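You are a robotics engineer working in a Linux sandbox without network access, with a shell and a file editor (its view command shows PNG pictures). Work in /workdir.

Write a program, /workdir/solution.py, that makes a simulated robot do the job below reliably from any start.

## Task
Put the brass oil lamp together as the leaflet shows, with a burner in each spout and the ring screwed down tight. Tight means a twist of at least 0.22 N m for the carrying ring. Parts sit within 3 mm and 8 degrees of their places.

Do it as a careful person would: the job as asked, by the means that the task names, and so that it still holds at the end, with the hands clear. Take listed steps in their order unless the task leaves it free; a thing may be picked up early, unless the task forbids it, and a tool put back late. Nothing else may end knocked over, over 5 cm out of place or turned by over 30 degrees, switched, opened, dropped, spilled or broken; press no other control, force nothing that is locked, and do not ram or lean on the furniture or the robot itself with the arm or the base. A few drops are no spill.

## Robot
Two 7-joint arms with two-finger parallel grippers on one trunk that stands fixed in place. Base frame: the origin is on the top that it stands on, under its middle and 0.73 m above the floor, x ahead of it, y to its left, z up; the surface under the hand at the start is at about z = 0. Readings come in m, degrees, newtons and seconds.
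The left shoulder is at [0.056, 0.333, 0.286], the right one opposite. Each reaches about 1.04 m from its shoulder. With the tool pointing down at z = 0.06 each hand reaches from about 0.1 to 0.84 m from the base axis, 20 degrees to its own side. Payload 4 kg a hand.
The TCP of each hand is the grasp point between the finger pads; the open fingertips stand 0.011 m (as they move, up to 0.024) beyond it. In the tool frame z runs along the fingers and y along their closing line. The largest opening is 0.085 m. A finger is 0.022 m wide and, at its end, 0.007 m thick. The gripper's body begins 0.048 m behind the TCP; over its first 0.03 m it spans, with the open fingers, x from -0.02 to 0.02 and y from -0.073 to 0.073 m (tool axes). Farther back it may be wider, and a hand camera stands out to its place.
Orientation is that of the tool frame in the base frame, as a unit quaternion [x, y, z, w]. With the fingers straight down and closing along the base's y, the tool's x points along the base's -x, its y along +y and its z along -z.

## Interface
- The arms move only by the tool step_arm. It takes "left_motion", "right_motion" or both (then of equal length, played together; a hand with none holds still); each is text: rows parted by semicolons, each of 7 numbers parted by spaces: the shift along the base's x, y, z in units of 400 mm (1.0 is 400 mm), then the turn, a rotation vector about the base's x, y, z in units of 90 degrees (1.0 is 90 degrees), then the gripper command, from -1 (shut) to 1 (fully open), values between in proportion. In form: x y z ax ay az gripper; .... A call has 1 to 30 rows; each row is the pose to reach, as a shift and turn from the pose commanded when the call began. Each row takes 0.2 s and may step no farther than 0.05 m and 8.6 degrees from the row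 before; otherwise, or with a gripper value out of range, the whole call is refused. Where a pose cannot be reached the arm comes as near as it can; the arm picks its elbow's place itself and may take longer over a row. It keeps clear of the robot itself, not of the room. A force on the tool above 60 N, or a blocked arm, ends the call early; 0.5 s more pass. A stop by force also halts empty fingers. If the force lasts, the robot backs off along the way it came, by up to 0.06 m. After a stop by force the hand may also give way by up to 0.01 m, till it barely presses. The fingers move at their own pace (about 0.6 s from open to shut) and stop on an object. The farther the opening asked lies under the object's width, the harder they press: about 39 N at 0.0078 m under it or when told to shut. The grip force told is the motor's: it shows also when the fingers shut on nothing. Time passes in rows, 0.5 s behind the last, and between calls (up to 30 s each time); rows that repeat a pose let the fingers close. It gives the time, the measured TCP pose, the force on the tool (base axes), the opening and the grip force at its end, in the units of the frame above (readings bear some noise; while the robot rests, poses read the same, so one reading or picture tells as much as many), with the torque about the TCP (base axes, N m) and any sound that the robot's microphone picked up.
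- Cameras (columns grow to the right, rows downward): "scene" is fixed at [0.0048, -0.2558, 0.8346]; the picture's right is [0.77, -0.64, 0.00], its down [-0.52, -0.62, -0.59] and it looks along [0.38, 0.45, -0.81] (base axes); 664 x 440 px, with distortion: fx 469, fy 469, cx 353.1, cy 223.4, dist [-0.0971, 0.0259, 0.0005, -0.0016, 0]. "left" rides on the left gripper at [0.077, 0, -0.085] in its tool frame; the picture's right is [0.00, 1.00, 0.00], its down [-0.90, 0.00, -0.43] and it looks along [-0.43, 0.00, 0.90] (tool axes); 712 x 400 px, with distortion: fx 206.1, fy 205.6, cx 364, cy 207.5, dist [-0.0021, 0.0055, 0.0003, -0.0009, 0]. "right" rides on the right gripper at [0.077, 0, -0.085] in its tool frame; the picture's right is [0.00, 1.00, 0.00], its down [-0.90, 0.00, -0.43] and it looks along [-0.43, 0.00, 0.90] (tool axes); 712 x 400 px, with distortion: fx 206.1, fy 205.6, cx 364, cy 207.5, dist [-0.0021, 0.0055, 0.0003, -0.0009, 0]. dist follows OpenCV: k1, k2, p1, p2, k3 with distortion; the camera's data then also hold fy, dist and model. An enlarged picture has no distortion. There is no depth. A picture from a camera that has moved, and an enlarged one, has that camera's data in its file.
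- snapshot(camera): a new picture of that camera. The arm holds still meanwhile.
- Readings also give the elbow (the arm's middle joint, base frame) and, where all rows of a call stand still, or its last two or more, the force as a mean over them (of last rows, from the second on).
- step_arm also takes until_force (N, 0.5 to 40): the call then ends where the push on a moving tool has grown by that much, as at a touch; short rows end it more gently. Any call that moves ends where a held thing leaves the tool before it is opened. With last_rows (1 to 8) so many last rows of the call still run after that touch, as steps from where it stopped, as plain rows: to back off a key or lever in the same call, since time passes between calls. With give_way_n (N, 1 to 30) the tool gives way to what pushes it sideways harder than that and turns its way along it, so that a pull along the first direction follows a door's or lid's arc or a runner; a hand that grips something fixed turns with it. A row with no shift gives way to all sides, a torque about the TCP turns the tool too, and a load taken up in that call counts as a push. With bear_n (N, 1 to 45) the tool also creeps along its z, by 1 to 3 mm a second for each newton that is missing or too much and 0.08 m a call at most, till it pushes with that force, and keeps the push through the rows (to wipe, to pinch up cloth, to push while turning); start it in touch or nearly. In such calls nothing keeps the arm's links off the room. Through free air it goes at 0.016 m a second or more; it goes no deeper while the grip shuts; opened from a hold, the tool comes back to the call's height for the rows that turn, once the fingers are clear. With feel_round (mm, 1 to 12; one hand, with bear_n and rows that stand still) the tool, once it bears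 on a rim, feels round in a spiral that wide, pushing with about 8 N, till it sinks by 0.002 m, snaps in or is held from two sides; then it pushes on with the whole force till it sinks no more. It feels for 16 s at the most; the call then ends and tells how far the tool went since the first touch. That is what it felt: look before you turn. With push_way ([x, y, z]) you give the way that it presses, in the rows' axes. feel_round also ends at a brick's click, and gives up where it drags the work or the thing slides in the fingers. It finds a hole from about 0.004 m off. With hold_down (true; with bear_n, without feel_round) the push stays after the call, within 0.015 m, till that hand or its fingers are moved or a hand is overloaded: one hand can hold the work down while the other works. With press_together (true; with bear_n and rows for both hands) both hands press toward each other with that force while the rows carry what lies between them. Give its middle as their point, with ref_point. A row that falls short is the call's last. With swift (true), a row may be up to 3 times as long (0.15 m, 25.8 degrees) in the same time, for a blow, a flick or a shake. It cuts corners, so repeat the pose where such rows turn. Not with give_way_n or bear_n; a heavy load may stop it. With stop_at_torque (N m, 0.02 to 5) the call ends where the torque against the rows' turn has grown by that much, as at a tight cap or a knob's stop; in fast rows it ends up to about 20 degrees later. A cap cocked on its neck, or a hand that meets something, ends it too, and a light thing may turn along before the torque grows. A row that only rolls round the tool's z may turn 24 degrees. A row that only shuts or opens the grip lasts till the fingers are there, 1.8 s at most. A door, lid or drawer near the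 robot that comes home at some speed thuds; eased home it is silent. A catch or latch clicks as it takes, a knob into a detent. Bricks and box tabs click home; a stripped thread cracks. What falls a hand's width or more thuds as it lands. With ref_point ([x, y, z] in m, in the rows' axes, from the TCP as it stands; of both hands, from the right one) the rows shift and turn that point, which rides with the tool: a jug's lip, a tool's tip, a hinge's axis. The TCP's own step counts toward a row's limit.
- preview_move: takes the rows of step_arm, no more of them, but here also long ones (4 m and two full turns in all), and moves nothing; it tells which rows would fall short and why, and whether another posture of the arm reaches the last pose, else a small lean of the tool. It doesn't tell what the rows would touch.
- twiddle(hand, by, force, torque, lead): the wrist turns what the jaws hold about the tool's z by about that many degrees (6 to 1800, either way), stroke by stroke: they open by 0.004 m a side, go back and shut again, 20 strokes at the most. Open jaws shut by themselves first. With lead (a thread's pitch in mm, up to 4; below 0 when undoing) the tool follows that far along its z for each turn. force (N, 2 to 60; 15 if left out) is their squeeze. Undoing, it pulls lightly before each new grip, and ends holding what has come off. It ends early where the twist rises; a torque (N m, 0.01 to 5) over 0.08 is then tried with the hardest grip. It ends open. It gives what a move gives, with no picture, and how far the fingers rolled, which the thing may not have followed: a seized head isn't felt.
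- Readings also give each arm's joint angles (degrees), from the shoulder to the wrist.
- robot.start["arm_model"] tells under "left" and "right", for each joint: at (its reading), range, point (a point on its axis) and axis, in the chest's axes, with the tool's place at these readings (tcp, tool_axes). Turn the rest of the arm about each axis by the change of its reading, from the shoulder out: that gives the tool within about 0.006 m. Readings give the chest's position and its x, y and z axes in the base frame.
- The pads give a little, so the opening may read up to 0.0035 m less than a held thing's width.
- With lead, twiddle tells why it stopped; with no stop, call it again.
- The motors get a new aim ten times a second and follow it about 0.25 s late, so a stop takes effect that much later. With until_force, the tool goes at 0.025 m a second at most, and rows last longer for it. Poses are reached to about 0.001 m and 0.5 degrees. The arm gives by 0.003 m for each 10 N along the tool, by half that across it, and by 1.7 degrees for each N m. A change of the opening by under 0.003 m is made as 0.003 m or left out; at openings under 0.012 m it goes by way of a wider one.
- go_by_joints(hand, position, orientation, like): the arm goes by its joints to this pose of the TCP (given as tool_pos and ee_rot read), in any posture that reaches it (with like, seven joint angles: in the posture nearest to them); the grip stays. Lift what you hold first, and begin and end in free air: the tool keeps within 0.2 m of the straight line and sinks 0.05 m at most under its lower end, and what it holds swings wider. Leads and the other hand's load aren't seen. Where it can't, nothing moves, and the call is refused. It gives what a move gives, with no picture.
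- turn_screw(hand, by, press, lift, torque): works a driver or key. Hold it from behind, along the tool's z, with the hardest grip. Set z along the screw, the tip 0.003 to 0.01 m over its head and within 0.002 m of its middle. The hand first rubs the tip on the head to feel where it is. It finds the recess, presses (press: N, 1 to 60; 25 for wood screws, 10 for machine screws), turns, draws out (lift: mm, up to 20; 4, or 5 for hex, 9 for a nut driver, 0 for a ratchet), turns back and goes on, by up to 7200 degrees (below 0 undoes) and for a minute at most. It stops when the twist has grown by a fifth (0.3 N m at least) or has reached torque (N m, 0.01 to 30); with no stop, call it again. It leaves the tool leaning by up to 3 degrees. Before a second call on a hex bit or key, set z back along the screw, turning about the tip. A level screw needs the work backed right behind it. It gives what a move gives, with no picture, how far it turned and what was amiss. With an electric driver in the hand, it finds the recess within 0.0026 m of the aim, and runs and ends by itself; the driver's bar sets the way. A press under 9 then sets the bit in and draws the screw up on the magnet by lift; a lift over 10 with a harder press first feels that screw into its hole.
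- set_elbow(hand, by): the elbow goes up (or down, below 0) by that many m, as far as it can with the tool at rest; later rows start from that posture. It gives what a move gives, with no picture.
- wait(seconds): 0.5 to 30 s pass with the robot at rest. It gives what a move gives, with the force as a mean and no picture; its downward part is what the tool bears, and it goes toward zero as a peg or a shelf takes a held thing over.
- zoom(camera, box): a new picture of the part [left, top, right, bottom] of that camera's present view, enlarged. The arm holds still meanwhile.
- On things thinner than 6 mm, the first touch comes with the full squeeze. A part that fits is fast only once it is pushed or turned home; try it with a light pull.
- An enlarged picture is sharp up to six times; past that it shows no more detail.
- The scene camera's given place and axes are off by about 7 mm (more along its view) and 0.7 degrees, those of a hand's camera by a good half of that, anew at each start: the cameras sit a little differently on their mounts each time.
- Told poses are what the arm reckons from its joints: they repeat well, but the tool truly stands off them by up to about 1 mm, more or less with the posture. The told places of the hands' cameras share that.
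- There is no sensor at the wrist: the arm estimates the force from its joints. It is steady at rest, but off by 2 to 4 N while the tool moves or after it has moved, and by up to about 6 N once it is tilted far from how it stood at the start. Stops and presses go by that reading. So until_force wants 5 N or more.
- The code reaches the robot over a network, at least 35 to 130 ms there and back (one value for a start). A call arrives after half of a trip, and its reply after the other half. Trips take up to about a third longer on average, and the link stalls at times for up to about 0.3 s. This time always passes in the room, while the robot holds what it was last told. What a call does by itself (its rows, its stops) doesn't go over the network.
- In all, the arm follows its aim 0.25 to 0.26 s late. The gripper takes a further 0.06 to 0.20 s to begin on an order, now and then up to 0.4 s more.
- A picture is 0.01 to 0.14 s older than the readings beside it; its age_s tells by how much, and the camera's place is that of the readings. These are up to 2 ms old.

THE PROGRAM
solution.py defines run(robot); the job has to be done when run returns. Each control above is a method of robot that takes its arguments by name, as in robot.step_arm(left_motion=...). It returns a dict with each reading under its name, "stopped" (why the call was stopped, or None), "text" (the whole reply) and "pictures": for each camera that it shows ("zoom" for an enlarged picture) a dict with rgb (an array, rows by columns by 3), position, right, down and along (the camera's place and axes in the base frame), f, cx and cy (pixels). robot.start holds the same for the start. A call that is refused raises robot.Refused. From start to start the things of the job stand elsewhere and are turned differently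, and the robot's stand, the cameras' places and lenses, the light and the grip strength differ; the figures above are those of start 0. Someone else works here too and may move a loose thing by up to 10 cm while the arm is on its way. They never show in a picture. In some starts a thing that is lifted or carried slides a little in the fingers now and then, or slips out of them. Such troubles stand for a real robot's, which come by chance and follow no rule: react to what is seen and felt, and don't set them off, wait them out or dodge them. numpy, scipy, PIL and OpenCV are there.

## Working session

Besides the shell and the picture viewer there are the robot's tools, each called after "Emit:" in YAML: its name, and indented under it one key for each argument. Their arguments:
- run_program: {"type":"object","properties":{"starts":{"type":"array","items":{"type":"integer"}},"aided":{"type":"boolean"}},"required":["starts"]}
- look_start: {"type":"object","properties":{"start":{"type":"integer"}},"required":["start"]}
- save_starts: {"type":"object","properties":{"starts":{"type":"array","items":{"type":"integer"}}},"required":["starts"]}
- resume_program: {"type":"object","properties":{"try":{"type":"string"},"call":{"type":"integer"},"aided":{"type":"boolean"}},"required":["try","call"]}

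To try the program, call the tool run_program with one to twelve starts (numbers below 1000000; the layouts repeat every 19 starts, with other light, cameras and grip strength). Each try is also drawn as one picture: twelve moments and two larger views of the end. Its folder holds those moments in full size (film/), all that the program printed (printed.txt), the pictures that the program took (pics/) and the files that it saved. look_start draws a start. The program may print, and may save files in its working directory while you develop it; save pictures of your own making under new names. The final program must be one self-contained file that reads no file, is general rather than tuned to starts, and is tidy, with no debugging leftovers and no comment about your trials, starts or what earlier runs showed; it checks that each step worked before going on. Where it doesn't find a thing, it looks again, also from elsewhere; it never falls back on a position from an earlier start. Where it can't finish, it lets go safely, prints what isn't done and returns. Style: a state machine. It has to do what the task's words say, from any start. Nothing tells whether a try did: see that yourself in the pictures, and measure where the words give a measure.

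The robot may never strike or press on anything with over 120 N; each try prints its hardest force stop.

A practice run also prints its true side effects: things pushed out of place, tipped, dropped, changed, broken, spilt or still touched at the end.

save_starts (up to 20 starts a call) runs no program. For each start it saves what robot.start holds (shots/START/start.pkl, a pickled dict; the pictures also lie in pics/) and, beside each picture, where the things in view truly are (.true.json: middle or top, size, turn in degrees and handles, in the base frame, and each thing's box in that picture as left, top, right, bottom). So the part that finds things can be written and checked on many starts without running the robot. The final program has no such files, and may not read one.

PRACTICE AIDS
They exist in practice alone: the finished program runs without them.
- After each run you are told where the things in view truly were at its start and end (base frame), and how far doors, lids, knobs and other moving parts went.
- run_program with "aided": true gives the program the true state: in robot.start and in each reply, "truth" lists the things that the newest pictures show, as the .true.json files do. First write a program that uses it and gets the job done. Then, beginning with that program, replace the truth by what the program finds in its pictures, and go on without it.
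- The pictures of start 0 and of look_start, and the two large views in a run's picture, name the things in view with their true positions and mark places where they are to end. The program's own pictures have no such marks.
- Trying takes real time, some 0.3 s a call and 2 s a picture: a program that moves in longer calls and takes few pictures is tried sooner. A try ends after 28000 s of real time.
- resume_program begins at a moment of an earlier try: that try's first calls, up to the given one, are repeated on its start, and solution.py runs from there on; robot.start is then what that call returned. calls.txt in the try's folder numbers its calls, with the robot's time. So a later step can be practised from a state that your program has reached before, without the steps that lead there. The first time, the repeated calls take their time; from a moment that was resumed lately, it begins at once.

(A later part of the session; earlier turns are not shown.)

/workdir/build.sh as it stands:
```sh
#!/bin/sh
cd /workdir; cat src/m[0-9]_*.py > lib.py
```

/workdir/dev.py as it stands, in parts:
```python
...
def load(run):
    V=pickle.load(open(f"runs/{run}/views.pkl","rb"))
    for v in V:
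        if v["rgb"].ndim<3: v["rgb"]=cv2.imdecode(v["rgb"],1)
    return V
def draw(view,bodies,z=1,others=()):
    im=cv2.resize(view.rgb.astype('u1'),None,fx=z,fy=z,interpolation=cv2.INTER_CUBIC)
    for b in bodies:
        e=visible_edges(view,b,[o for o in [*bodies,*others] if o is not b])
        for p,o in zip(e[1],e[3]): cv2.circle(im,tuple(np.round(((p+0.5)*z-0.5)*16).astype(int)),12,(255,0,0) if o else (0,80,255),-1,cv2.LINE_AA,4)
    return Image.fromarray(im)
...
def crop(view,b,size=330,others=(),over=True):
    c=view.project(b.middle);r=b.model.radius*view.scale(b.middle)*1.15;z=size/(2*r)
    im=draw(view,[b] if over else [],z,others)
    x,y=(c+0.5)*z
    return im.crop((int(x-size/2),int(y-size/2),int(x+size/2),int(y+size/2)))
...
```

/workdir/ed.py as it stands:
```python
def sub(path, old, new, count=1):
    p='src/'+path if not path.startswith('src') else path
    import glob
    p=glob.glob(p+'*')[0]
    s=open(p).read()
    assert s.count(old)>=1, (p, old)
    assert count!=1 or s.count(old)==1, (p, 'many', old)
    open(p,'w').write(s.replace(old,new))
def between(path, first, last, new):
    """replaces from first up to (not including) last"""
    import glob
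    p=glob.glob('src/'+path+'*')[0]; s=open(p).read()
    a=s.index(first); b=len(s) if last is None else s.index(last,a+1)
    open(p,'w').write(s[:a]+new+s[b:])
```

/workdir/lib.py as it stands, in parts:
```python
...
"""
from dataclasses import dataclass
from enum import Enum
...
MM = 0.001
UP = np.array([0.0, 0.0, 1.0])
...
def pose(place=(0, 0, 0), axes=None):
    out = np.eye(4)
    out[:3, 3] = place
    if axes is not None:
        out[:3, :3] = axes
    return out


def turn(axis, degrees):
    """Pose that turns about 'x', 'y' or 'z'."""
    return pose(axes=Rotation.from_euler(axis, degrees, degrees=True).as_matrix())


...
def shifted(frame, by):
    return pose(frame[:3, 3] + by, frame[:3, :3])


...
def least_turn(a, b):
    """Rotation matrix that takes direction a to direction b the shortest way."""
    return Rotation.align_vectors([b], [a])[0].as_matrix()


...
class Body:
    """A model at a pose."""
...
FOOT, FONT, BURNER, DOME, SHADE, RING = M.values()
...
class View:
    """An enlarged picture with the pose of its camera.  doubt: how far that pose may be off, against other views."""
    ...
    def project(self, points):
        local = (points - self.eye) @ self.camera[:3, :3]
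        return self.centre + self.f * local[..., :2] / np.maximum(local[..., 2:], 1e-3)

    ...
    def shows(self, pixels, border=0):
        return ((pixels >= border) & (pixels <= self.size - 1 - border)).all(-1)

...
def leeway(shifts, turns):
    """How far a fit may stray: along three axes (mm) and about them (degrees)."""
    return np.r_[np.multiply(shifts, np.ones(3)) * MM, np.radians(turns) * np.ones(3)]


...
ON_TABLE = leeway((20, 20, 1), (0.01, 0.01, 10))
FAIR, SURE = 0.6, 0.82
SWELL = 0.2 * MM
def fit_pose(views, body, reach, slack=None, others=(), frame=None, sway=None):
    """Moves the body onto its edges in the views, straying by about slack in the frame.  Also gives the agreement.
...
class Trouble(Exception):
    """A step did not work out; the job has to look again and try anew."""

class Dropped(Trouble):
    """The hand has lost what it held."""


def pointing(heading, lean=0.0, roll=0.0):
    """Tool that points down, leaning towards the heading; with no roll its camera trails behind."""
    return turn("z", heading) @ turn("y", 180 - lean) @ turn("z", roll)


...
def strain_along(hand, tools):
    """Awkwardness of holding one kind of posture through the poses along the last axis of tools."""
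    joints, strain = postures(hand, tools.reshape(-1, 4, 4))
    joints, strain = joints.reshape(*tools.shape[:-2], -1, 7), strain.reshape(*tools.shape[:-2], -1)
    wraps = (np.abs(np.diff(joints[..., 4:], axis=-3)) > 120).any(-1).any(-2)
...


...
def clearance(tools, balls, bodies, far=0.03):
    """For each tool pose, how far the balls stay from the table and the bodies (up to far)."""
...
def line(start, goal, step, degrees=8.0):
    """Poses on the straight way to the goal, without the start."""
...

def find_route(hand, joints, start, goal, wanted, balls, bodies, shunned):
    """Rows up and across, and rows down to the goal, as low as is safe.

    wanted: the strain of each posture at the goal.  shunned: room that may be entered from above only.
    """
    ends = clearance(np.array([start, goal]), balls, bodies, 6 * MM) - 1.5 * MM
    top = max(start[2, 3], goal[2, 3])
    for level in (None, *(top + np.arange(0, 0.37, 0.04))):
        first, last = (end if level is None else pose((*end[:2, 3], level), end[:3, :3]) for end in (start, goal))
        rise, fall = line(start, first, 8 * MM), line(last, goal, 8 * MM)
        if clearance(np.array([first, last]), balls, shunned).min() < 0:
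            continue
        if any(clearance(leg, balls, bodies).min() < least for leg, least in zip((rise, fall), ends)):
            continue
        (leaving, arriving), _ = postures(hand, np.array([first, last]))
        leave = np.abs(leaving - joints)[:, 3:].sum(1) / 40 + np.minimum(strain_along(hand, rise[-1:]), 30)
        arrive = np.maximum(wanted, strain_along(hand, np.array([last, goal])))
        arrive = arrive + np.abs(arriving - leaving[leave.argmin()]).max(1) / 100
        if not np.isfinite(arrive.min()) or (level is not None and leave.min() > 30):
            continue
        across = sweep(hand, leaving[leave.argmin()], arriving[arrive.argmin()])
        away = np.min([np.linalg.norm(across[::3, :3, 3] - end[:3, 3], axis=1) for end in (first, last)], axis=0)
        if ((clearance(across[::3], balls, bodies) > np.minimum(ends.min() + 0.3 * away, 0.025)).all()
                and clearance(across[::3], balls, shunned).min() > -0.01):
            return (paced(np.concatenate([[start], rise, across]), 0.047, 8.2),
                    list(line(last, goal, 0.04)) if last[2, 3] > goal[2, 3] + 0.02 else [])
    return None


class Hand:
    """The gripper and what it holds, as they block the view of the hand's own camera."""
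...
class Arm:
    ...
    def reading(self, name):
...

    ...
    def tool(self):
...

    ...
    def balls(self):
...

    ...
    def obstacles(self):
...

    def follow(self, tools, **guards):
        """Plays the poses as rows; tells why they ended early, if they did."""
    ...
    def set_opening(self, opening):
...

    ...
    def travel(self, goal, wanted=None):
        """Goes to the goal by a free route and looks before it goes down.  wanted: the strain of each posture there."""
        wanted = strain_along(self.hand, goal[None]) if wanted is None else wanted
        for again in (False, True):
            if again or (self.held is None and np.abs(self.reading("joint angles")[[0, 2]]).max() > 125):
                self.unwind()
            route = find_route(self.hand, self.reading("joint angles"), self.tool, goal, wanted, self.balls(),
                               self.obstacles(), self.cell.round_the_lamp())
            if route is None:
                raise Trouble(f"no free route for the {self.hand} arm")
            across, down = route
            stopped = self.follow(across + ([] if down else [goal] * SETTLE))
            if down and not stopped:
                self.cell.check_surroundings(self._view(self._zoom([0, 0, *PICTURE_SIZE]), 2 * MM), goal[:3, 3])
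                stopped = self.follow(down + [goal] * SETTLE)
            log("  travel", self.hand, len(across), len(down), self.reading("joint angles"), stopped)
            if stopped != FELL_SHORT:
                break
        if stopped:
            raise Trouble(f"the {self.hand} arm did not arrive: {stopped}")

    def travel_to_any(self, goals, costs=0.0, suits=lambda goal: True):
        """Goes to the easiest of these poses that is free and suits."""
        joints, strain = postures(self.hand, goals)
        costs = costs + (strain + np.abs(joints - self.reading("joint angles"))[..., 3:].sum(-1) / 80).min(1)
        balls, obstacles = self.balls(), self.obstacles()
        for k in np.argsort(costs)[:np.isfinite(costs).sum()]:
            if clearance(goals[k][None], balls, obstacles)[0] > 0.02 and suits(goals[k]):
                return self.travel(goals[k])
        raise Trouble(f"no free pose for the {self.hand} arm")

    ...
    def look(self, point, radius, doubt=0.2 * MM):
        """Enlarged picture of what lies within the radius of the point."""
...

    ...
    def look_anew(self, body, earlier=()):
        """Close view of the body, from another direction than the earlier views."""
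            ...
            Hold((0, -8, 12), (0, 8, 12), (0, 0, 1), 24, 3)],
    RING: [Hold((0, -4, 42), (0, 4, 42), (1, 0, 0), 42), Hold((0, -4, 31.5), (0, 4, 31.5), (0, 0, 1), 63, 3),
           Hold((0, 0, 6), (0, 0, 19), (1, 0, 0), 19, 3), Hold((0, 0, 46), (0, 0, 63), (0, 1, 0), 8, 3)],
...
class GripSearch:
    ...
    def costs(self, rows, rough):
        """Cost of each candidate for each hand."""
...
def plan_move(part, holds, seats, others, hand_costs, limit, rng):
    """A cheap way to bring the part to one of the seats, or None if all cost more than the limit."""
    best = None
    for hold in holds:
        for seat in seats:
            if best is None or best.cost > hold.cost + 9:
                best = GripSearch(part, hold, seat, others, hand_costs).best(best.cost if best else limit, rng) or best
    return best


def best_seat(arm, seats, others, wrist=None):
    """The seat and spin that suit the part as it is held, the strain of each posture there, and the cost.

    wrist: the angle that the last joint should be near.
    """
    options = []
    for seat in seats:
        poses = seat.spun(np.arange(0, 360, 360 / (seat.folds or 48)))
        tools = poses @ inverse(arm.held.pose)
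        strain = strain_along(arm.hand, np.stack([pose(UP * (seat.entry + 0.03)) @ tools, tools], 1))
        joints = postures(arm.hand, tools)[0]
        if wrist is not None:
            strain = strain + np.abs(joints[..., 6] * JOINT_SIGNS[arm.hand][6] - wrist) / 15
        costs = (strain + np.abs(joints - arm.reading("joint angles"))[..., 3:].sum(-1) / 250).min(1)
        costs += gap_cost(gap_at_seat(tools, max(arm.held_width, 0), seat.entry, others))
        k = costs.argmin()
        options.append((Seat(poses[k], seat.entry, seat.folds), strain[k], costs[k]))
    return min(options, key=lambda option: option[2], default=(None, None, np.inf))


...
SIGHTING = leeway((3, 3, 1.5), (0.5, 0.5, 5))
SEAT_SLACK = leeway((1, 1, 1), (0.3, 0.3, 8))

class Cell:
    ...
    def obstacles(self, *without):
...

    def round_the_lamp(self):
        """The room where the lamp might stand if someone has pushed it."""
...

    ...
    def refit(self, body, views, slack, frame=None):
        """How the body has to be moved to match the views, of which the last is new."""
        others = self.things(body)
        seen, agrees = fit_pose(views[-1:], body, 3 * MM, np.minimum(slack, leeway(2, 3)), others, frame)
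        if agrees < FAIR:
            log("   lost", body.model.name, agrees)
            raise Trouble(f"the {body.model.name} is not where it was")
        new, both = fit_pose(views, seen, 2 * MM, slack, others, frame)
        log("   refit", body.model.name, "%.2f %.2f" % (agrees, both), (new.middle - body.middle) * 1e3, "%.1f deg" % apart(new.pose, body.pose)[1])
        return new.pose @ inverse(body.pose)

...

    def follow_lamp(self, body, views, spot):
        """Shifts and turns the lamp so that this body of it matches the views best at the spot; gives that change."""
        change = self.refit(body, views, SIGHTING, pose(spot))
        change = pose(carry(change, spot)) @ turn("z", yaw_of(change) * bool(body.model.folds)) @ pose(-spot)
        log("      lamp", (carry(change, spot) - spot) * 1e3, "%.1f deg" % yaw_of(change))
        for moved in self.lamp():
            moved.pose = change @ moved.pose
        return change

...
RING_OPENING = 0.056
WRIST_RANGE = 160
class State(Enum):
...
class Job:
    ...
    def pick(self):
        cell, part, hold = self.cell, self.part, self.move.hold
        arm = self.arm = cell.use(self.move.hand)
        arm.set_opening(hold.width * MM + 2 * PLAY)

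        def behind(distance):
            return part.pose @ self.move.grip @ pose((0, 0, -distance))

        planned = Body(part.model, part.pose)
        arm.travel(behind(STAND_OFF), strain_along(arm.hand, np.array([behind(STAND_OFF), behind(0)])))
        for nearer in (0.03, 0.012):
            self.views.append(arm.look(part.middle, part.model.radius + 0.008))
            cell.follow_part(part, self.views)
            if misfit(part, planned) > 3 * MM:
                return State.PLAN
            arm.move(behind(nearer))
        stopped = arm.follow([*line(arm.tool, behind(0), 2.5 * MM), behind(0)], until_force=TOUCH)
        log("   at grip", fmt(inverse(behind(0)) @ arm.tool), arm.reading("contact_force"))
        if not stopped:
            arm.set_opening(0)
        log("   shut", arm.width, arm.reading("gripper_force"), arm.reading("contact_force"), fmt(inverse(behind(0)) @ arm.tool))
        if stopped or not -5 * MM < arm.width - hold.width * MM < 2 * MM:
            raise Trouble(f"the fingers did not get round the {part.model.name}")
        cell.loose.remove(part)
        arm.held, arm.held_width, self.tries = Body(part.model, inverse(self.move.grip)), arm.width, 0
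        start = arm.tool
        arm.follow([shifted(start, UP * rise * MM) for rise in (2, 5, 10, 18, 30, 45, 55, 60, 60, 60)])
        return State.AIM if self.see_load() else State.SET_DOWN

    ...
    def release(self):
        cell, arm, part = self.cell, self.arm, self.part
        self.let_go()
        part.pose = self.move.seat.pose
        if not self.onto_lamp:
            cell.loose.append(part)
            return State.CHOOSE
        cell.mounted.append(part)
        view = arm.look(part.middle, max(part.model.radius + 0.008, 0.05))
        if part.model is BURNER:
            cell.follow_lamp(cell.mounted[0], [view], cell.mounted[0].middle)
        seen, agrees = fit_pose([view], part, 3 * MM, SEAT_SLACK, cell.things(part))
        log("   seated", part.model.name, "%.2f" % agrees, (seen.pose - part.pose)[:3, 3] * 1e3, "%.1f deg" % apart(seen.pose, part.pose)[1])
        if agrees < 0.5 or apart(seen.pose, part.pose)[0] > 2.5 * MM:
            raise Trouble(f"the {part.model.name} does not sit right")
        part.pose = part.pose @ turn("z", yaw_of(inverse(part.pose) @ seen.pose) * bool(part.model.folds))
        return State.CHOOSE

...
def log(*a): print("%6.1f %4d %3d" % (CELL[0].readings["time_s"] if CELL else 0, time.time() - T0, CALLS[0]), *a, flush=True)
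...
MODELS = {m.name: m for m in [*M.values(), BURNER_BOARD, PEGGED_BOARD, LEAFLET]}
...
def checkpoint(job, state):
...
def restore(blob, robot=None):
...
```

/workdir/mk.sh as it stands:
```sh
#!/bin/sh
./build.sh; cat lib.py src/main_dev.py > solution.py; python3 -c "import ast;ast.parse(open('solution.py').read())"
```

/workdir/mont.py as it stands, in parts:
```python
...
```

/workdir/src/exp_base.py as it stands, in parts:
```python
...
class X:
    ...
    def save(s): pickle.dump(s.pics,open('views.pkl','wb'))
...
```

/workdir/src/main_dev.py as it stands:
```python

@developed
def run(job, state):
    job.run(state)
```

```bash
cd /workdir; cat > lg <<'E'
#!/bin/sh
# lg RUN [grep-v pattern]
d=$(ls -d runs/$1* | tail -1); grep -v -E "${2:-travel|== PLAN|at grip|stopped: touch|  grip }" $d/log.txt | sed 's/np.float64//g; s/  */ /g' | cut -c1-${W:-170}
E
chmod +x lg; ./lg 021
```

```text
resumed 020_start0 251.3 251.4
 251.4 131 146 == CHOOSE
 261.9 142 154 inspect burner [(0.88)] [386.88 27.56 16.77] 0.2
 261.9 144 154 plan burner True left 0.9 [374.18 203.76 123.45] 0
 261.9 144 154 == PICK
 269.3 151 159 refit burner 0.81 0.85 [-0.1 -0.04 -0.14] 5.2 deg
 271.2 154 161 refit burner 0.82 0.84 [0.04 0.02 0.11] 3.1 deg
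 276.0 158 164 shut 0.0157 38.3 [-2. -1.7 0. ] [-0.07 -0.03 -0.31] mm [-0.08 -0.06 -0.38] deg
 278.6 162 166 in hand burner 0.85 [ 0.29 -0.13 0.28] mm [-0. 0.26 -0. ] deg 0.0157
 278.6 162 166 == AIM
 278.6 162 166 seat cost 0.2 [415.38 77.3 123.45]
 288.0 178 174 refit font 0.93 0.93 [0.35 0.39 0.28] 0.4 deg
 288.0 178 174 lamp [0.8 0.53 0.28] 0.4 deg
 288.0 179 175 in hand burner 0.79 [-0.18 0.34 -0. ] mm [-0.04 0.15 0.01] deg 0.0157
 288.0 179 175 == INSERT
 294.0 186 177 lower -5.0 -> -0.5 [-0.09 -0.46] [0.9 0.1 1.1] [-0.07 -0.01 -0.03]
 294.0 186 177 == RELEASE
 297.7 190 180 refit font 0.95 0.94 [-0.5 0.18 -0.82] 0.4 deg
 297.7 190 180 lamp [-0.5 0.18 -0.82] -0.2 deg
 297.7 190 180 seated burner 0.89 [ 0.19 -0.07 -0.14] 0.0 deg
 297.7 190 180 == CHOOSE
 306.7 201 188 inspect burner [(0.81), (0.79)] [166.31 -32.92 16.79] 0.2
 315.6 209 192 inspect burner [(0.84)] [166.52 -33.03 17.02] 0.1
 315.6 210 192 plan burner True left 0.4 [373.95 204.29 122.91] 0
 315.6 210 192 == PICK
 324.6 218 197 refit burner 0.92 0.87 [-0.09 -0.17 -0.11] 2.2 deg
 326.7 221 199 refit burner 0.91 0.88 [-0.05 -0.01 -0.06] 5.1 deg
 331.5 225 202 shut 0.0154 39.0 [ 1.3 -0.6 -0.8] [ 0.61 -0. 0.29] mm [-0.42 -0.12 0.03] deg
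 334.1 229 204 in hand burner 0.85 [-0.7 -0.13 -0.39] mm [ 0.15 -0.09 -0. ] deg 0.0154
 334.1 229 204 == AIM
 334.1 229 204 seat cost 0.5 [331.5 120.37 122.91]
 344.0 244 212 refit font 0.73 0.66 [ 1.07 -0.37 0.14] 0.2 deg
 344.0 244 212 lamp [ 1.02 -0.19 0.22] -0.1 deg
 344.0 245 213 in hand burner 0.88 [-0.2 0.76 -0.05] mm [ 0.04 -0.07 -0. ] deg 0.0154
 344.0 245 213 == INSERT
 349.4 253 215 lower -5.0 -> 0.2 [-0.07 0.17] [-0.1 -1.7 1.4] [0.34 0.08 0.02]
 349.4 253 215 == RELEASE
 353.2 257 218 refit font 0.75 0.72 [0.15 0.96 1.23] 0.7 deg
 353.2 257 218 lamp [0.15 0.96 1.23] 0.6 deg
 353.2 257 218 seated burner 0.85 [ 0.11 -0.03 -0.18] 0.0 deg
 353.2 257 218 == CHOOSE
 363.7 268 226 inspect burner [(0.93)] [340.11 -8.46 22.8 ] 0.1
 363.7 269 226 plan burner True left 0.3 [374.61 204.72 124.36] 0
 363.7 269 226 == PICK
 372.2 277 231 refit burner 0.96 0.94 [ 0.09 -0.1 0.18] 5.6 deg
 374.3 279 233 refit burner 0.94 0.94 [ 0.04 0.08 -0.13] 1.3 deg
 378.9 283 236 shut 0.0154 38.3 [-1.3 -1.3 1.5] [-0.22 0.21 -0.28] mm [ 0.25 0.02 -0.06] deg
 381.5 287 238 in hand burner 0.87 [-0.01 -0.1 0.06] mm [-0. -0.25 -0. ] deg 0.0154
 381.5 287 238 == AIM
 381.5 288 238 seat cost 0.6 [374.61 204.72 124.36]
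 392.3 303 246 refit font 0.80 0.79 [-0.15 -1.77 0.31] 1.6 deg
 392.3 303 246 lamp [ 0.52 -1.43 -0.39] -0.8 deg
 392.3 304 247 in hand burner 0.92 [ 0.54 -0.11 0.46] mm [-0.01 0.16 0. ] deg 0.0154
 392.3 304 247 == INSERT
 399.4 313 250 lower -5.0 -> -1.0 [0.66 0.46] [0.9 0.2 1.5] [-0.01 0.08 -0.02]
 399.4 313 250 == RELEASE
 403.2 318 253 refit font 0.66 0.75 [ 1.04 0.91 -3.11] 1.4 deg
 403.2 318 253 lamp [ 1.04 0.91 -3.11] 0.2 deg
 403.2 318 253 seated burner 0.94 [0.12 0.26 0.12] 0.4 deg
 403.2 318 253 == CHOOSE
 412.9 329 261 inspect dome [(0.94)] [503.14 409.04 36.09] 0.1
 412.9 330 261 plan dome True left 0.1 [397.47 140.32 142.92] 0
 412.9 330 261 == PICK
 420.4 336 264 refit dome 0.90 0.93 [0.19 0.11 0.07] 0.9 deg
 422.4 339 266 refit dome 0.95 0.93 [-0.02 -0.07 0.11] 1.1 deg
 427.3 343 269 shut 0.024 38.8 [ 1. -0.9 0.5] [ 0.32 -0.09 -0.17] mm [ 0.02 -0.22 -0.28] deg
 429.9 347 271 in hand dome 0.98 [-0.33 0.47 0.04] mm [0.21 0.07 0. ] deg 0.024
 429.9 347 271 == AIM
 429.9 347 271 seat cost 0.3 [397.47 140.32 142.92]
 438.6 361 277 refit foot 0.81 0.96 [-2.19 -0.08 2.5 ] 0.5 deg
 438.6 361 277 lamp [-1.99 -0.23 2.5 ] 0.0 deg
 438.6 362 278 in hand dome 0.95 [-0.03 0.21 -0.05] mm [-0.13 0.11 -0. ] deg 0.024
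 438.6 362 278 == INSERT
 445.2 371 281 lower 54.0 -> 62.3 [-0.1 -0.48] [ 1.8 -1.8 0.1] [0.27 0.28 0.07]
 455.1 394 282 stopped: stopped in row 2 (left hand): it sank and bears again, or is held from two sides; the commanded pose is now the measured one [394.2 140. 188.1] [-
 455.1 394 282 felt 1.0400500434581683 [-0.01 -0.17] ['the left tool went since the first touch: [-0.0005, 0.0003, -0.0614]']
 456.5 398 283 lower -5.0 -> 1.0 [ 0.21 -0.16] [ 0.3 -0.5 0.3] [0.15 0.11 0.07]
 456.5 398 283 == RELEASE
 460.4 403 286 seated dome 0.83 [-0.31 -0.63 0.39] 0.1 deg
 460.4 403 286 == CHOOSE
 464.9 406 287 TROUBLE no free route for the right arm
```

```bash
cd /workdir; tail -5 runs/021_start0/log.txt | cut -c1-200; tail -3 runs/021_start0/calls.txt; cat >> dev.py <<'E'
def mark(run,call,state):
    blob,t,r=pickle.load(open(f'runs/{run}/marks.pkl','rb'))[call,state]
    j=restore(blob);j.cell.readings=r;j.views=[];return j
def view_of(v,doubt=0.2*MM):
    w=View(v,v['mount'],v['cast'],doubt);w.blockers=[Hand(v['tool'],v['width'])]
    if v['held']: w.blockers.append(Body(MODELS[v['held'][0]],v['held'][1]))
    return w
def bodies_of(v): return [Body(MODELS[n],T) for n,T in v['bodies'] if n in MODELS]
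def sheet(ims,cols,path='/tmp/a.png'):
    ims=[np.array(i) for i in ims];h=max(i.shape[0] for i in ims);w=max(i.shape[1] for i in ims)
    out=np.zeros((h*(-(-len(ims)//cols)),w*cols,3),'u1')
    for k,i in enumerate(ims): out[k//cols*h:k//cols*h+i.shape[0],k%cols*w:k%cols*w+i.shape[1]]=i
    Image.fromarray(out).save(path)
E
cat > t1.py <<'E'
from dev import *
V=load('021_start0');ims=[]
for v in V:
    if any(abs(v['time']-t)<0.2 for t in (344.0,353.2,392.3,403.2)) and len(ims)<6:
        w=view_of(v);B=bodies_of(v);f=[b for b in B if b.model is FONT][0]
        s,a=fit_pose([w],f,3*MM,leeway(2,3),[b for b in B if b is not f]);print(v['time'],a)
        if a>0.1 and not (ims and abs(v['time']-last)<0.1): ims.append(draw(w,[s],1,[b for b in B if b is not f]))
        last=v['time']
sheet(ims,2)
E
python3 t1.py
```

```text
 456.5  398 283 == RELEASE
 460.4  403 286    seated dome 0.83 [-0.31 -0.63  0.39] 0.1 deg
 460.4  403 286 == CHOOSE
 464.9  406 287   travel left 15 0 [-82.7  11.8 -40.6  82.8   7.6  88.2  -2.6] None
 464.9  406 287 TROUBLE no free route for the right arm
285 460.4 s step_arm
286 460.5 s zoom
287 464.9 s step_arm
344.0 0.6421725239616614
344.0 0.8095238095238095
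353.2 0.621301775147929
392.3 0.7959183673469388
392.3 0.8705882352941177
403.2 0.7722007722007722
```

View /tmp/a.png

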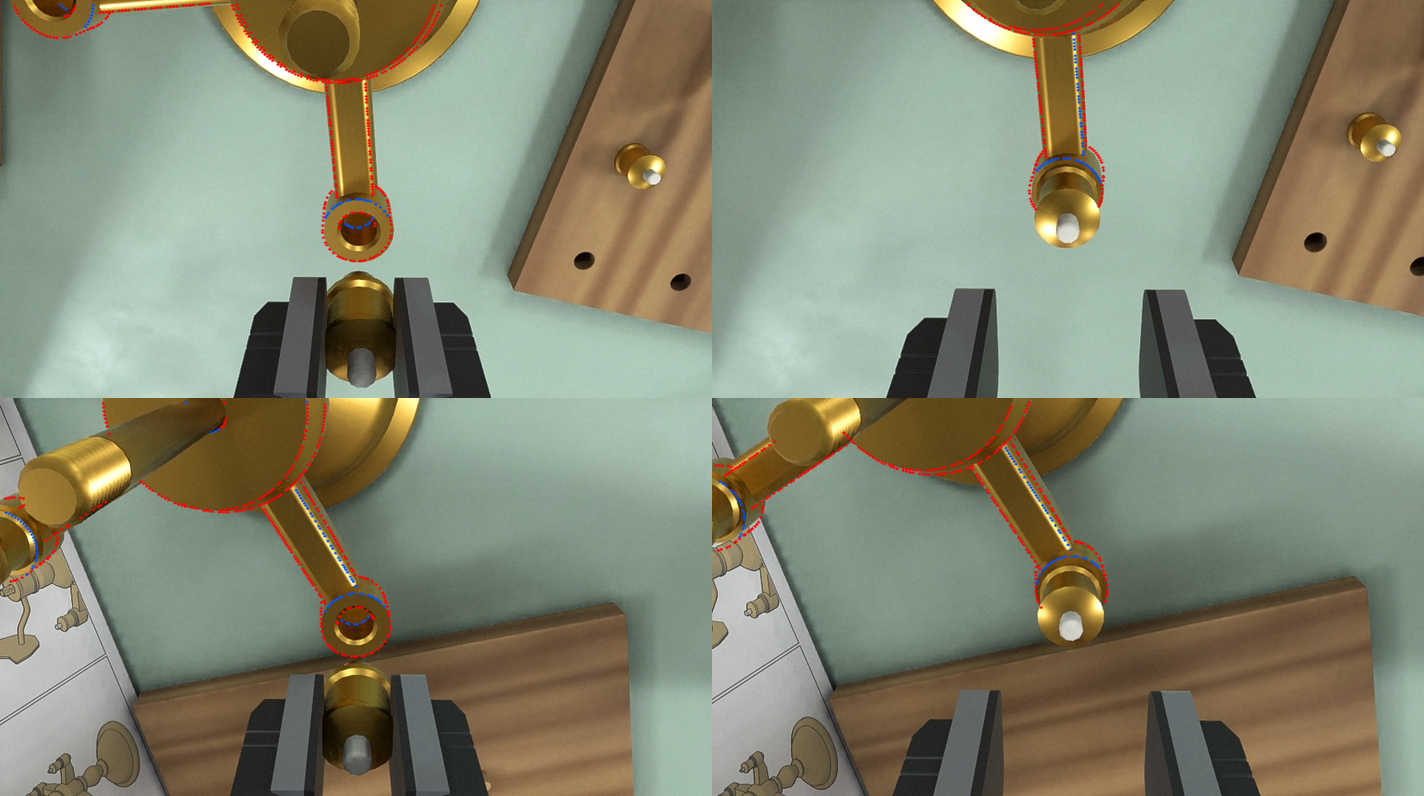

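```bash
cd /workdir; cat > t1.py <<'E'
from dev import *
import lib
j=mark('021_start0',286,'CHOOSE');c=j.cell
L=c.arms['left'];T=shifted(pointing(225),(0.3,0.62,0.38))
c.readings.update(left_tool_pos=T[:3,3],left_ee_rot=Rotation.from_matrix(T[:3,:3]).as_quat(),left_elbow=[0.08,0.42,0.7])
a=c.arms['right'];print(a.tool,a.reading('joint angles'))
def travel(goal,wanted=None):
    print(goal);wanted=strain_along('right',goal[None]);print(wanted)
    r=find_route('right',a.reading('joint angles'),a.tool,goal,wanted,a.balls(),a.obstacles(),c.round_the_lamp());print(r and len(r[0]))
    for lv in (0.38,0.42,0.5,0.6):
        last=pose((*goal[:2,3],lv),goal[:3,:3]);print(lv,clearance(np.array([a.tool,last]),a.balls(),c.round_the_lamp()),clearance(line(last,goal,0.008),a.balls(),a.obstacles()).min(),strain_along('right',np.array([last,goal])))
    raise SystemExit
a.travel=travel
a.look_anew([b for b in c.loose if b.model is SHADE][0])
E
python3 t1.py
```

```text
[[ 0.71 -0.7   0.    0.3 ]
 [-0.7  -0.71 -0.   -0.62]
 [ 0.   -0.   -1.    0.38]
 [ 0.    0.    0.    1.  ]] [-35.    8.4  18.7  84.1  -2.7  87.8   8.9]
[[ 0.45  0.87 -0.21  0.33]
 [ 0.78 -0.5  -0.37 -0.02]
 [-0.42  0.   -0.91  0.19]
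 [ 0.    0.    0.    1.  ]]
[1.69 1.   0.56 0.25 0.06 0.   0.06 0.25 0.56 1.12 2.12 1.69 1.27 1.98 3.84  inf  inf  inf  inf 3.13 1.91 2.12]
None
0.38 [0.03 0.03] 0.03 [inf inf inf inf inf inf inf inf inf inf inf inf inf inf inf inf inf inf inf inf inf inf]
0.42 [0.03 0.03] 0.03 [inf inf inf inf inf inf inf inf inf inf inf inf inf inf inf inf inf inf inf inf inf inf]
0.5 [0.03 0.03] 0.03 [inf inf inf inf inf inf inf inf inf inf inf inf inf inf inf inf inf inf inf inf inf inf]
0.6 [0.03 0.03] 0.03 [inf inf inf inf inf inf inf inf inf inf inf inf inf inf inf inf inf inf inf inf inf inf]
```

```bash
cd /workdir; python3 - <<'E'
from ed import *
sub('m4','def find_route(','''def lifted(hand, tool, level):
    """The pose raised to that level; it leans less where the arm would not reach it otherwise."""
    upright = Rotation.from_matrix(least_turn(tool[:3, 2], -UP)).as_rotvec()
    tools = np.array([pose((*tool[:2, 3], level), Rotation.from_rotvec(share * upright).as_matrix() @ tool[:3, :3])
                      for share in np.linspace(0, 1, 5)])
    strain = strain_along(hand, np.stack(np.broadcast_arrays(tools, tool), 1)).min(1)
    return tools[np.argmin(np.minimum(strain, 30) + np.arange(5))]


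def find_route(''')
sub('m4','(end if level is None else pose((*end[:2, 3], level), end[:3, :3]) for end in (start, goal))','(end if level is None else lifted(hand, end, level) for end in (start, goal))')
sub('m4','''class Dropped(Trouble):''','''class NoRoute(Trouble):
    """There is no free way to a pose."""


class Dropped(Trouble):''')
sub('m4','raise Trouble(f"no free route','raise NoRoute(f"no free route')
sub('m4','''                return self.travel(goals[k])
''','''                with suppress(NoRoute):
                    return self.travel(goals[k])
''')
sub('m1','from dataclasses','from contextlib import suppress\nfrom dataclasses')
sub('m3','FAIR, SURE = 0.6, 0.82','LOST, FAIR, SURE = 0.45, 0.6, 0.82')
sub('m6','''        if agrees < FAIR:
            log("   lost"''','''        if agrees < LOST:
            log("   lost"''')
sub('m6','def follow_lamp(self, body, views, spot):','def follow_lamp(self, body, views, spot, slack=SIGHTING):')
sub('m6','views, SIGHTING, pose(spot))','views, slack, pose(spot))')
sub('m6','SEAT_SLACK = ','SWIVEL = leeway((0.3, 0.3, 0.05), (0.3, 0.3, 5))\nSEAT_SLACK = ')
sub('m7','[view], cell.mounted[0].middle)','[view], cell.mounted[0].middle, SWIVEL)')
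E
./mk.sh; echo "021_start0 286 CHOOSE" > resume.txt
```

```text
(no output)
```

Emit:
resume_program:
  try: "021_start0"
  call: 286
  aided: true

```text
start 0: the program ran to its end; ended at 595 s after 80 calls; force stops 0; side effects: velon ring is still touched; picture: runs/022_start0/film.png
truly, at the start (base frame, m): lamp foot middle [0.395, 0.141, 0.111], turned -68.0 degrees; lamp font middle [0.315, 0.383, 0.039], turned -50.0 degrees; wick burner middle [0.387, 0.028, 0.017], turned -94.0 degrees; wick burner middle [0.167, -0.033, 0.017], turned 49.0 degrees; wick burner middle [0.34, -0.008, 0.023], turned -90.0 degrees; wick burner middle [0.34, -0.06, 0.023], turned -90.0 degrees; font dome middle [0.503, 0.41, 0.036], turned 105.0 degrees; shade holder middle [0.395, -0.09, 0.04], turned 93.0 degrees; carrying ring middle [0.301, -0.157, 0.013], turned 84.0 degrees; burner board middle [0.385, -0.06, 0.013], turned -90.0 degrees; pegged board middle [0.385, 0.36, 0.013], turned -90.0 degrees; lamp leaflet middle [0.606, 0.15, 0.133], turned -90.0 degrees
truly, at the end (base frame, m): lamp foot middle [0.395, 0.141, 0.111], turned -68.0 degrees; lamp font middle [0.395, 0.141, 0.123], turned 18.0 degrees; wick burner middle [0.416, 0.078, 0.141], turned -43.0 degrees; wick burner middle [0.333, 0.121, 0.141], turned 124.0 degrees; wick burner middle [0.376, 0.204, 0.141], turned -3.0 degrees; wick burner middle [0.458, 0.161, 0.141], turned 37.0 degrees; font dome middle [0.395, 0.14, 0.166], turned 83.0 degrees; shade holder middle [0.395, 0.141, 0.21], turned 108.0 degrees; carrying ring middle [0.159, -0.003, 0.008], turned 99.0 degrees; burner board middle [0.385, -0.06, 0.013], turned -90.0 degrees; pegged board middle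 [0.385, 0.36, 0.013], turned -90.0 degrees
end t=594 mounted=7 tight=False troubles=['pick: the fingers did not get round the ring']
```

```bash
cd /workdir; ./lg 022 'travel|at grip|stopped: touch|refit (sh|ri)'
```

```text
resumed 021_start0 460.4 460.5
 460.5 196 286 == CHOOSE
 476.1 208 295 inspect shade holder [(0.85)] [395.07 -91.76 38.84] 0.1
 476.1 208 295 == PLAN
 476.1 210 295 grip shade holder 26 cost 1.7 right gap [3.88 5.16] [ 0. 0. 9. 0. -56. 336.] cover 0.84
 476.1 210 295 plan shade holder True right 1.7 [395.49 140.09 185.42] 0
 476.1 210 295 == PICK
 491.1 221 303 shut 0.025 38.9 [ 0.1 0.7 -0.2] [-0.62 -0.45 -0.29] mm [-0.23 -0.11 -0.05] deg
 493.7 224 305 in hand shade holder 0.78 [ 0.03 -0.43 -0.03] mm [ 0.03 -0.22 0.05] deg 0.025
 493.7 224 305 == AIM
 493.7 224 305 seat cost 0.5 [395.49 140.09 185.42]
 502.0 235 311 refit foot 0.82 0.93 [-0.01 -0.33 0.39] 0.2 deg
 502.0 235 311 lamp [-0.11 0.14 0.39] 0.0 deg
 502.0 236 312 in hand shade holder 0.82 [ 0.35 -0.06 -0.16] mm [ 0.09 0.08 -0.02] deg 0.025
 502.0 236 312 == INSERT
 509.0 245 315 lower 14.0 -> 21.1 [-0.3 -0.05] [0.7 0.9 2.5] [ 0.09 0.02 -0.07]
 513.8 256 316 stopped: stopped in row 2 (right hand): it sank and bears again, or is held from two sides; the commanded pose is now the measured one [395. 141.7 214.2] [
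 513.8 256 316 felt -0.5767478810112525 [0.12 1.18] ['the right tool went since the first touch: [0.0003, 0.0012, -0.0215]']
 515.0 259 317 lower -5.0 -> -0.7 [0.26 1.33] [ 0. -1.7 7.5] [-0.02 0.15 0.03]
 515.0 259 317 == RELEASE
 519.2 264 320 seated shade holder 0.81 [ 0.04 0.63 -0.7 ] 0.3 deg
 519.2 264 320 == CHOOSE
 528.0 271 328 inspect ring [(0.94)] [ 300.93 -157.85 12.99] 85.3
 528.0 271 328 == PLAN
 528.0 272 328 grip ring 42 cost 23.6 right gap [1.04 6. ] [-70. 1. -1. -9. 321. 195.] cover 0.26
 528.0 274 328 grip ring 42 cost 27.9 right gap [1.05 6. ] [ 71. 0. -1. -9. 116. 213.] cover 0.25
 528.0 274 328 grip ring 42 cost 24.5 right gap [1.02 6. ] [-73. 1. -0. -9. 12. 137.] cover 0.27
 528.0 275 328 grip ring 42 cost 22.7 right gap [1. 6.] [-71. 1. -0. -9. 7. 326.] cover 0.27
 528.0 279 328 grip ring 42 cost 27.6 left gap [1.27 1.01] [-84. 0. -1. 5. 364. 111.] cover 0.27
 528.0 280 328 grip ring 42 cost 24.3 left gap [1.27 1.01] [-84. 1. -1. -1. 26. 98.] cover 0.28
 528.0 281 328 grip ring 42 cost 29.5 right gap [1.25 1. ] [-75. 0. -1. 9. 78. 35.] cover 0.25
 528.0 281 328 grip ring 42 cost 29.8 right gap [1.25 1. ] [ 74. 0. -1. -9. 172. 298.] cover 0.25
 528.0 282 328 grip ring 63 cost 4.6 right gap [3.74 5.22] [-131. 0. 4. -7. 33. 316.] cover 0.82
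 528.0 282 328 plan ring False right 4.6 [ 389.02 -234.9 9.99] 85
 528.0 282 328 == PICK
 554.9 300 338 shut 0.0627 38.8 [-0.4 1.8 -0.3] [ 0.44 0.05 -0.2 ] mm [-0.05 -0.07 -0.07] deg
 557.5 306 340 slip? 0.27 0.77
 557.5 306 340 in hand ring 0.77 [-0.09 0.57 0.59] mm [ 0.13 -0.29 -0.28] deg 0.0627
 557.5 306 340 == AIM
 557.5 306 340 seat cost 0.1 [129.03 -14.89 9.99]
 562.9 314 344 in hand ring 0.75 [-0.23 -0.15 0.29] mm [ 0.43 1.75 -0.75] deg 0.0627
 562.9 314 344 == INSERT
 566.5 318 346 lower -5.0 -> 0.2 [ 0.66 -0.06] [-0.4 1.1 1.3] [-0.11 0.16 0.11]
 566.5 318 346 == RELEASE
 570.3 321 348 == CHOOSE
 578.4 329 356 inspect ring [(0.92)] [159.67 -2.71 8.49] 97.8
 578.4 329 356 == PLAN
 578.4 331 356 grip ring 42 cost 3.5 right gap [3.21 6. ] [ 64. 0. 3. -8. 140. 248.] cover 0.69
 578.4 331 356 plan ring False right 3.5 [160. -20. 0.] 0
 578.4 331 356 == PICK
 594.8 343 366 shut 0.0442 38.5 [-0.2 1. 0.8] [-0.34 0.07 0.16] mm [0.15 0.2 0.07] deg
 594.8 343 366 TROUBLE the fingers did not get round the ring
```

```bash
cd /workdir; cat > t1.py <<'E'
from dev import *
V=load('022_start0');ims=[]
for v in V:
    if v['time']>520 and v['f']>260:
        w=view_of(v);B=bodies_of(v);r=[b for b in B if b.model is RING]
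        b=r[0] if r else w.blockers.pop()
        if w.shows(w.project(b.middle)): ims.append(crop(w,b,300))
sheet(ims,5)
E
python3 t1.py; ls runs/022_start0/film | tail -4
```

```text
08_486s.png
09_514s.png
10_577s.png
11_595s.png
```

View /tmp/a.png

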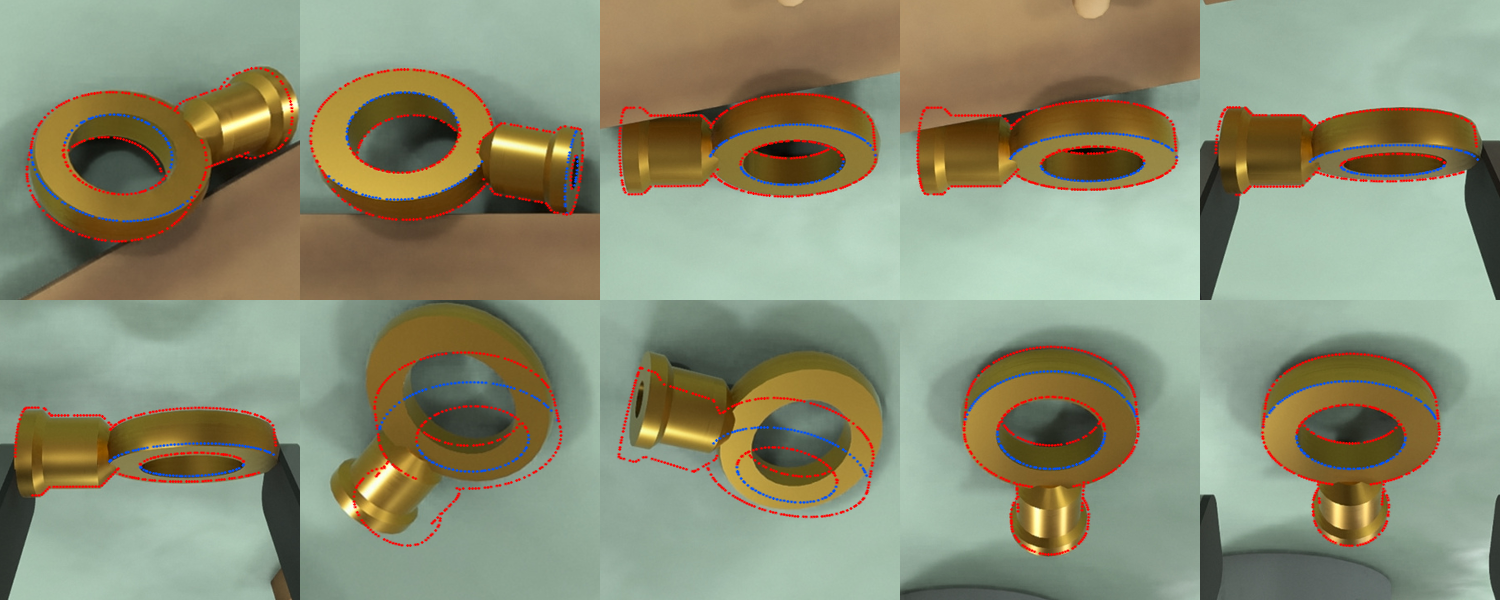

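```bash
cd /workdir; python3 - <<'E'
from ed import *
sub('m7','arm.width - hold.width * MM < 2 * MM','arm.width - hold.width * MM < 4 * MM')
sub('m5','''    for seat in seats:
        poses =''','''    for rank, seat in enumerate(seats):
        poses =''')
sub('m5','strain[k], costs[k]))','strain[k], costs[k] + 0.4 * rank))')
sub('m5','(0, 4, 42), (1, 0, 0), 42)','(0, 4, 42), (1, 0, 0), 43)')
E
./mk.sh; echo "022_start0 356 PICK" > resume.txt
```

```text
(no output)
```

Emit:
resume_program:
  try: "022_start0"
  call: 356
  aided: true

```text
start 0: the program ran to its end; ended at 671 s after 53 calls; force stops 0; side effects: velon ring is still touched; picture: runs/023_start0/film.png
truly, at the start (base frame, m): lamp foot middle [0.395, 0.141, 0.111], turned -68.0 degrees; lamp font middle [0.315, 0.383, 0.039], turned -50.0 degrees; wick burner middle [0.387, 0.028, 0.017], turned -94.0 degrees; wick burner middle [0.167, -0.033, 0.017], turned 49.0 degrees; wick burner middle [0.34, -0.008, 0.023], turned -90.0 degrees; wick burner middle [0.34, -0.06, 0.023], turned -90.0 degrees; font dome middle [0.503, 0.41, 0.036], turned 105.0 degrees; shade holder middle [0.395, -0.09, 0.04], turned 93.0 degrees; carrying ring middle [0.301, -0.157, 0.013], turned 84.0 degrees; burner board middle [0.385, -0.06, 0.013], turned -90.0 degrees; pegged board middle [0.385, 0.36, 0.013], turned -90.0 degrees; lamp leaflet middle [0.606, 0.15, 0.133], turned -90.0 degrees
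truly, at the end (base frame, m): lamp foot middle [0.395, 0.141, 0.111], turned -68.0 degrees; lamp font middle [0.395, 0.141, 0.123], turned 18.0 degrees; wick burner middle [0.416, 0.078, 0.141], turned -43.0 degrees; wick burner middle [0.333, 0.121, 0.141], turned 124.0 degrees; wick burner middle [0.376, 0.204, 0.141], turned -3.0 degrees; wick burner middle [0.458, 0.161, 0.141], turned 37.0 degrees; font dome middle [0.395, 0.14, 0.166], turned 83.0 degrees; shade holder middle [0.395, 0.14, 0.21], turned 108.0 degrees; carrying ring middle [0.395, 0.141, 0.246], turned 90.0 degrees; lamp leaflet middle [0.606, 0.15, 0.133], turned -90.0 degrees; burner board middle [0.385, -0.06, 0.013], turned -90.0 degrees; pegged board middle [0.385, 0.36, 0.013], turned -90.0 degrees
end t=670 mounted=7 tight=False troubles=[]
```

```bash
cd /workdir; ./lg 023 'at grip|stopped: touch|refit (sh|ri)'
```

```text
resumed 022_start0 578.4 578.5
 578.5 101 356 == PICK
 585.7 107 360 travel right 16 4 [ 41. 44.8 -12.4 97.1 -14.1 65.5 -32.3] None
 593.1 113 366 shut 0.0442 39.5 [1.7 0.8 0.9] [-0.22 -0.22 -0.24] mm [ 0.22 0.02 -0.1 ] deg
 595.7 117 368 in hand ring 0.90 [0.01 0.74 0.21] mm [-0.33 0.11 0.47] deg 0.0442
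 595.7 117 368 == AIM
 595.7 117 368 seat cost 1.1 [160. -20. 0.]
 604.8 128 371 travel right 27 6 [ 4.4 75.6 -51.8 97. 3.3 67.4 124. ] None
 604.8 128 372 in hand ring 0.95 [ 0.53 -1.63 0.06] mm [-0.01 -0.03 0.18] deg 0.0442
 604.8 128 372 == INSERT
 608.5 132 374 lower -5.0 -> 0.0 [-0.63 -0.13] [-0.5 2.2 2.7] [-0.29 -0.23 0.27]
 608.5 132 374 == RELEASE
 612.2 134 376 == CHOOSE
 617.5 138 379 travel right 11 5 [ 35.2 59.1 -55.6 81.9 27. 77. 119. ] None
 621.8 142 383 travel right 7 4 [ 14.9 54.2 -57.3 96.4 29.8 74.4 129. ] None
 621.8 143 384 inspect ring [(0.93)] [160.57 -20.91 32.01] 0.2
 621.8 143 384 == PLAN
 621.8 144 384 grip ring 8 cost 1.8 left gap [3.69 6. ] [ 0. 0. 12. 0. 180. 244.] cover 1.00
 621.8 144 384 plan ring True left 1.8 [395.37 140.23 209.81] 0
 621.8 144 384 == PICK
 633.0 151 386 travel right 40 0 [-48.8 8.4 2.1 83.9 -0.4 87.5 5.9] None
 641.5 156 390 travel left 20 7 [ 31.7 35.4 -60.8 114.7 38.7 52.9 -15.1] None
 648.6 163 396 shut 0.008 39.0 [-0.1 -1.7 0.6] [ 0.17 -0.2 0.17] mm [-0.08 -0.18 0.13] deg
 651.2 167 398 in hand ring 0.92 [-0.02 -0.36 0.17] mm [-0.32 -0.38 -0.13] deg 0.008
 651.2 167 398 == AIM
 651.2 167 398 seat cost 0.9 [395.37 140.23 209.81]
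 659.2 179 400 travel left 28 0 [ 24. 31.7 -18.1 63.6 9.4 86.5 -130.2] None
 663.7 187 405 refit foot 0.95 0.87 [-0.21 0.15 -0.21] 0.1 deg
 663.7 187 405 lamp [-0.1 -0.01 -0.21] 0.0 deg
 663.7 188 406 in hand ring 0.92 [-0.27 0.91 -0.14] mm [-0.01 -0.72 0.02] deg 0.008
 663.7 188 406 == INSERT
 670.8 199 409 lower -2.0 -> 5.3 [0.12 0.78] [-0.6 1.9 0. ] [-0.17 -0.06 0.03]
 670.8 199 409 == SCREW
```

```bash
cd /workdir; cat > src/x1.py <<'E'

def tru(arm):
    arm.look(arm.tool[:3, 3] - UP * 0.05, 0.1)
    return " | ".join("%s %s y%.1f t%.1f" % (t["name"][-4:], np.array(t["centre"]) * 1e3, t["yaw"], t["tilt"]) for t in arm.cell.readings["truth"] if t["name"] in ("carrying ring", "shade holder", "lamp foot", "lamp font"))
def st(arm): return "z %.1f wrist %.1f F %s T %s w %.1f" % (arm.tool[2, 3] * 1e3, arm.wrist, arm.reading("contact_force"), arm.reading("ft_torque"), arm.width * 1e3)
def roll(arm, by, step, **guards):
    start = arm.tool
    return arm.follow([start @ turn("z", a) for a in np.linspace(0, by, int(abs(by) / step) + 2)[1:]], **guards)

@developed
def run(job, state):
    arm = job.arm; arm.held = None; arm.is_at = lambda goal: True
    log(st(arm), tru(arm))
    for k in range(14):
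        for part in range(2):
            stopped = roll(arm, min(WRIST_RANGE - arm.wrist, 150), 8, bear_n=8, stop_at_torque=0.15)
            log(k, st(arm), tru(arm), [l for l in arm.cell.readings["text"].split("\n") if not l.startswith(("left_", "right_", "chest", "time"))])
            if stopped: checkpoint(job, State.SCREW); return
            if arm.wrist > WRIST_RANGE - 5: break
        arm.set_opening(RING_OPENING); roll(arm, -180, 22); arm.follow([arm.tool] * 2); arm.set_opening(0)
        log("  regrip", st(arm)); checkpoint(job, State.SCREW)
E
cat lib.py src/x1.py > solution.py; echo "023_start0 409 SCREW" > resume.txt
```

```text
(no output)
```

Emit:
resume_program:
  try: "023_start0"
  call: 409
  aided: true

```text
start 0: the program ran to its end; ended at 688 s after 9 calls; force stops 0; side effects: velon ring is still touched; picture: runs/024_start0/film.png
truly, at the start (base frame, m): lamp foot middle [0.395, 0.141, 0.111], turned -68.0 degrees; lamp font middle [0.315, 0.383, 0.039], turned -50.0 degrees; wick burner middle [0.387, 0.028, 0.017], turned -94.0 degrees; wick burner middle [0.167, -0.033, 0.017], turned 49.0 degrees; wick burner middle [0.34, -0.008, 0.023], turned -90.0 degrees; wick burner middle [0.34, -0.06, 0.023], turned -90.0 degrees; font dome middle [0.503, 0.41, 0.036], turned 105.0 degrees; shade holder middle [0.395, -0.09, 0.04], turned 93.0 degrees; carrying ring middle [0.301, -0.157, 0.013], turned 84.0 degrees; burner board middle [0.385, -0.06, 0.013], turned -90.0 degrees; pegged board middle [0.385, 0.36, 0.013], turned -90.0 degrees; lamp leaflet middle [0.606, 0.15, 0.133], turned -90.0 degrees
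truly, at the end (base frame, m): lamp foot middle [0.395, 0.141, 0.111], turned -69.0 degrees; lamp font middle [0.395, 0.141, 0.123], turned 17.0 degrees; wick burner middle [0.415, 0.078, 0.141], turned -44.0 degrees; wick burner middle [0.332, 0.121, 0.141], turned 122.0 degrees; wick burner middle [0.376, 0.203, 0.141], turned -4.0 degrees; wick burner middle [0.459, 0.16, 0.141], turned 31.0 degrees; font dome middle [0.395, 0.14, 0.166], turned 83.0 degrees; shade holder middle [0.395, 0.14, 0.21], turned 108.0 degrees; carrying ring middle [0.395, 0.141, 0.245], turned 157.0 degrees; lamp leaflet middle [0.606, 0.15, 0.133], turned -90.0 degrees; burner board middle [0.385, -0.06, 0.013], turned -90.0 degrees; pegged board middle [0.385, 0.36, 0.013], turned -90.0 degrees
CRASH  regrip", st(arm)); checkpoint(job, State.SCREW)
                              ~~~~~~~~~~^^^^^^^^^^^^^^^^^^
  File "solution.py", line 1877, in checkpoint
    f = io.BytesIO(); Saver(f).dump(job)
                      ~~~~~~~~~~~~~^^^^^
AttributeError: Can't get local object 'run.<locals>.<lambda>'
```

```bash
cd /workdir; W=420 ./lg 024
```

```text
resumed 023_start0 670.8 670.8
 670.8 76 410 z 282.4 wrist -125.2 F [-0.6 1.9 0. ] T [-0.17 -0.06 0.03] w 8.0 foot [395. 141. 111.] y-68.0 t0.0 | font [395. 141. 123.] y18.0 t0.0 | lder [395. 140. 210.] y108.0 t0.0 | ring [395. 141. 246.] y90.0 t0.0
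 675.9 90 412 0 z 281.7 wrist 17.0 F [-1.2 1.9 5.9] T [-0.03 0.11 0.04] w 8.0 foot [395. 141. 111.] y-68.0 t0.0 | font [395. 141. 123.] y18.0 t0.0 | lder [395. 140. 210.] y108.0 t0.0 | ring [395. 141. 246.] y-60.0 t0.0 ['1.49 times; it has an f, cx and cy of its own']
 680.4 102 414 0 z 281.5 wrist 138.0 F [-3.8 1.6 5.1] T [ 0.19 -0.19 0.07] w 8.0 foot [395. 141. 111.] y-68.0 t0.0 | font [396. 141. 123.] y17.0 t0.0 | lder [396. 140. 210.] y108.0 t0.0 | ring [396. 141. 245.] y157.0 t0.0 ['1.49 times; it has an f, cx and cy of its own']
 687.8 108 418 regrip z 278.8 wrist 5.9 F [ 1.7 2.3 -0.3] T [ 0. 0.03 -0.01] w 7.7
Traceback (most recent call last):
 File "solution.py", line 1899, in run
 CELL.append(job.cell); work(job, state)
 ~~~~^^^^^^^^^^^^
 File "solution.py", line 1925, in run
 log(" regrip", st(arm)); checkpoint(job, State.SCREW)
 ~~~~~~~~~~^^^^^^^^^^^^^^^^^^
 File "solution.py", line 1877, in checkpoint
 f = io.BytesIO(); Saver(f).dump(job)
 ~~~~~~~~~~~~~^^^^^
AttributeError: Can't get local object 'run.<locals>.<lambda>'
```

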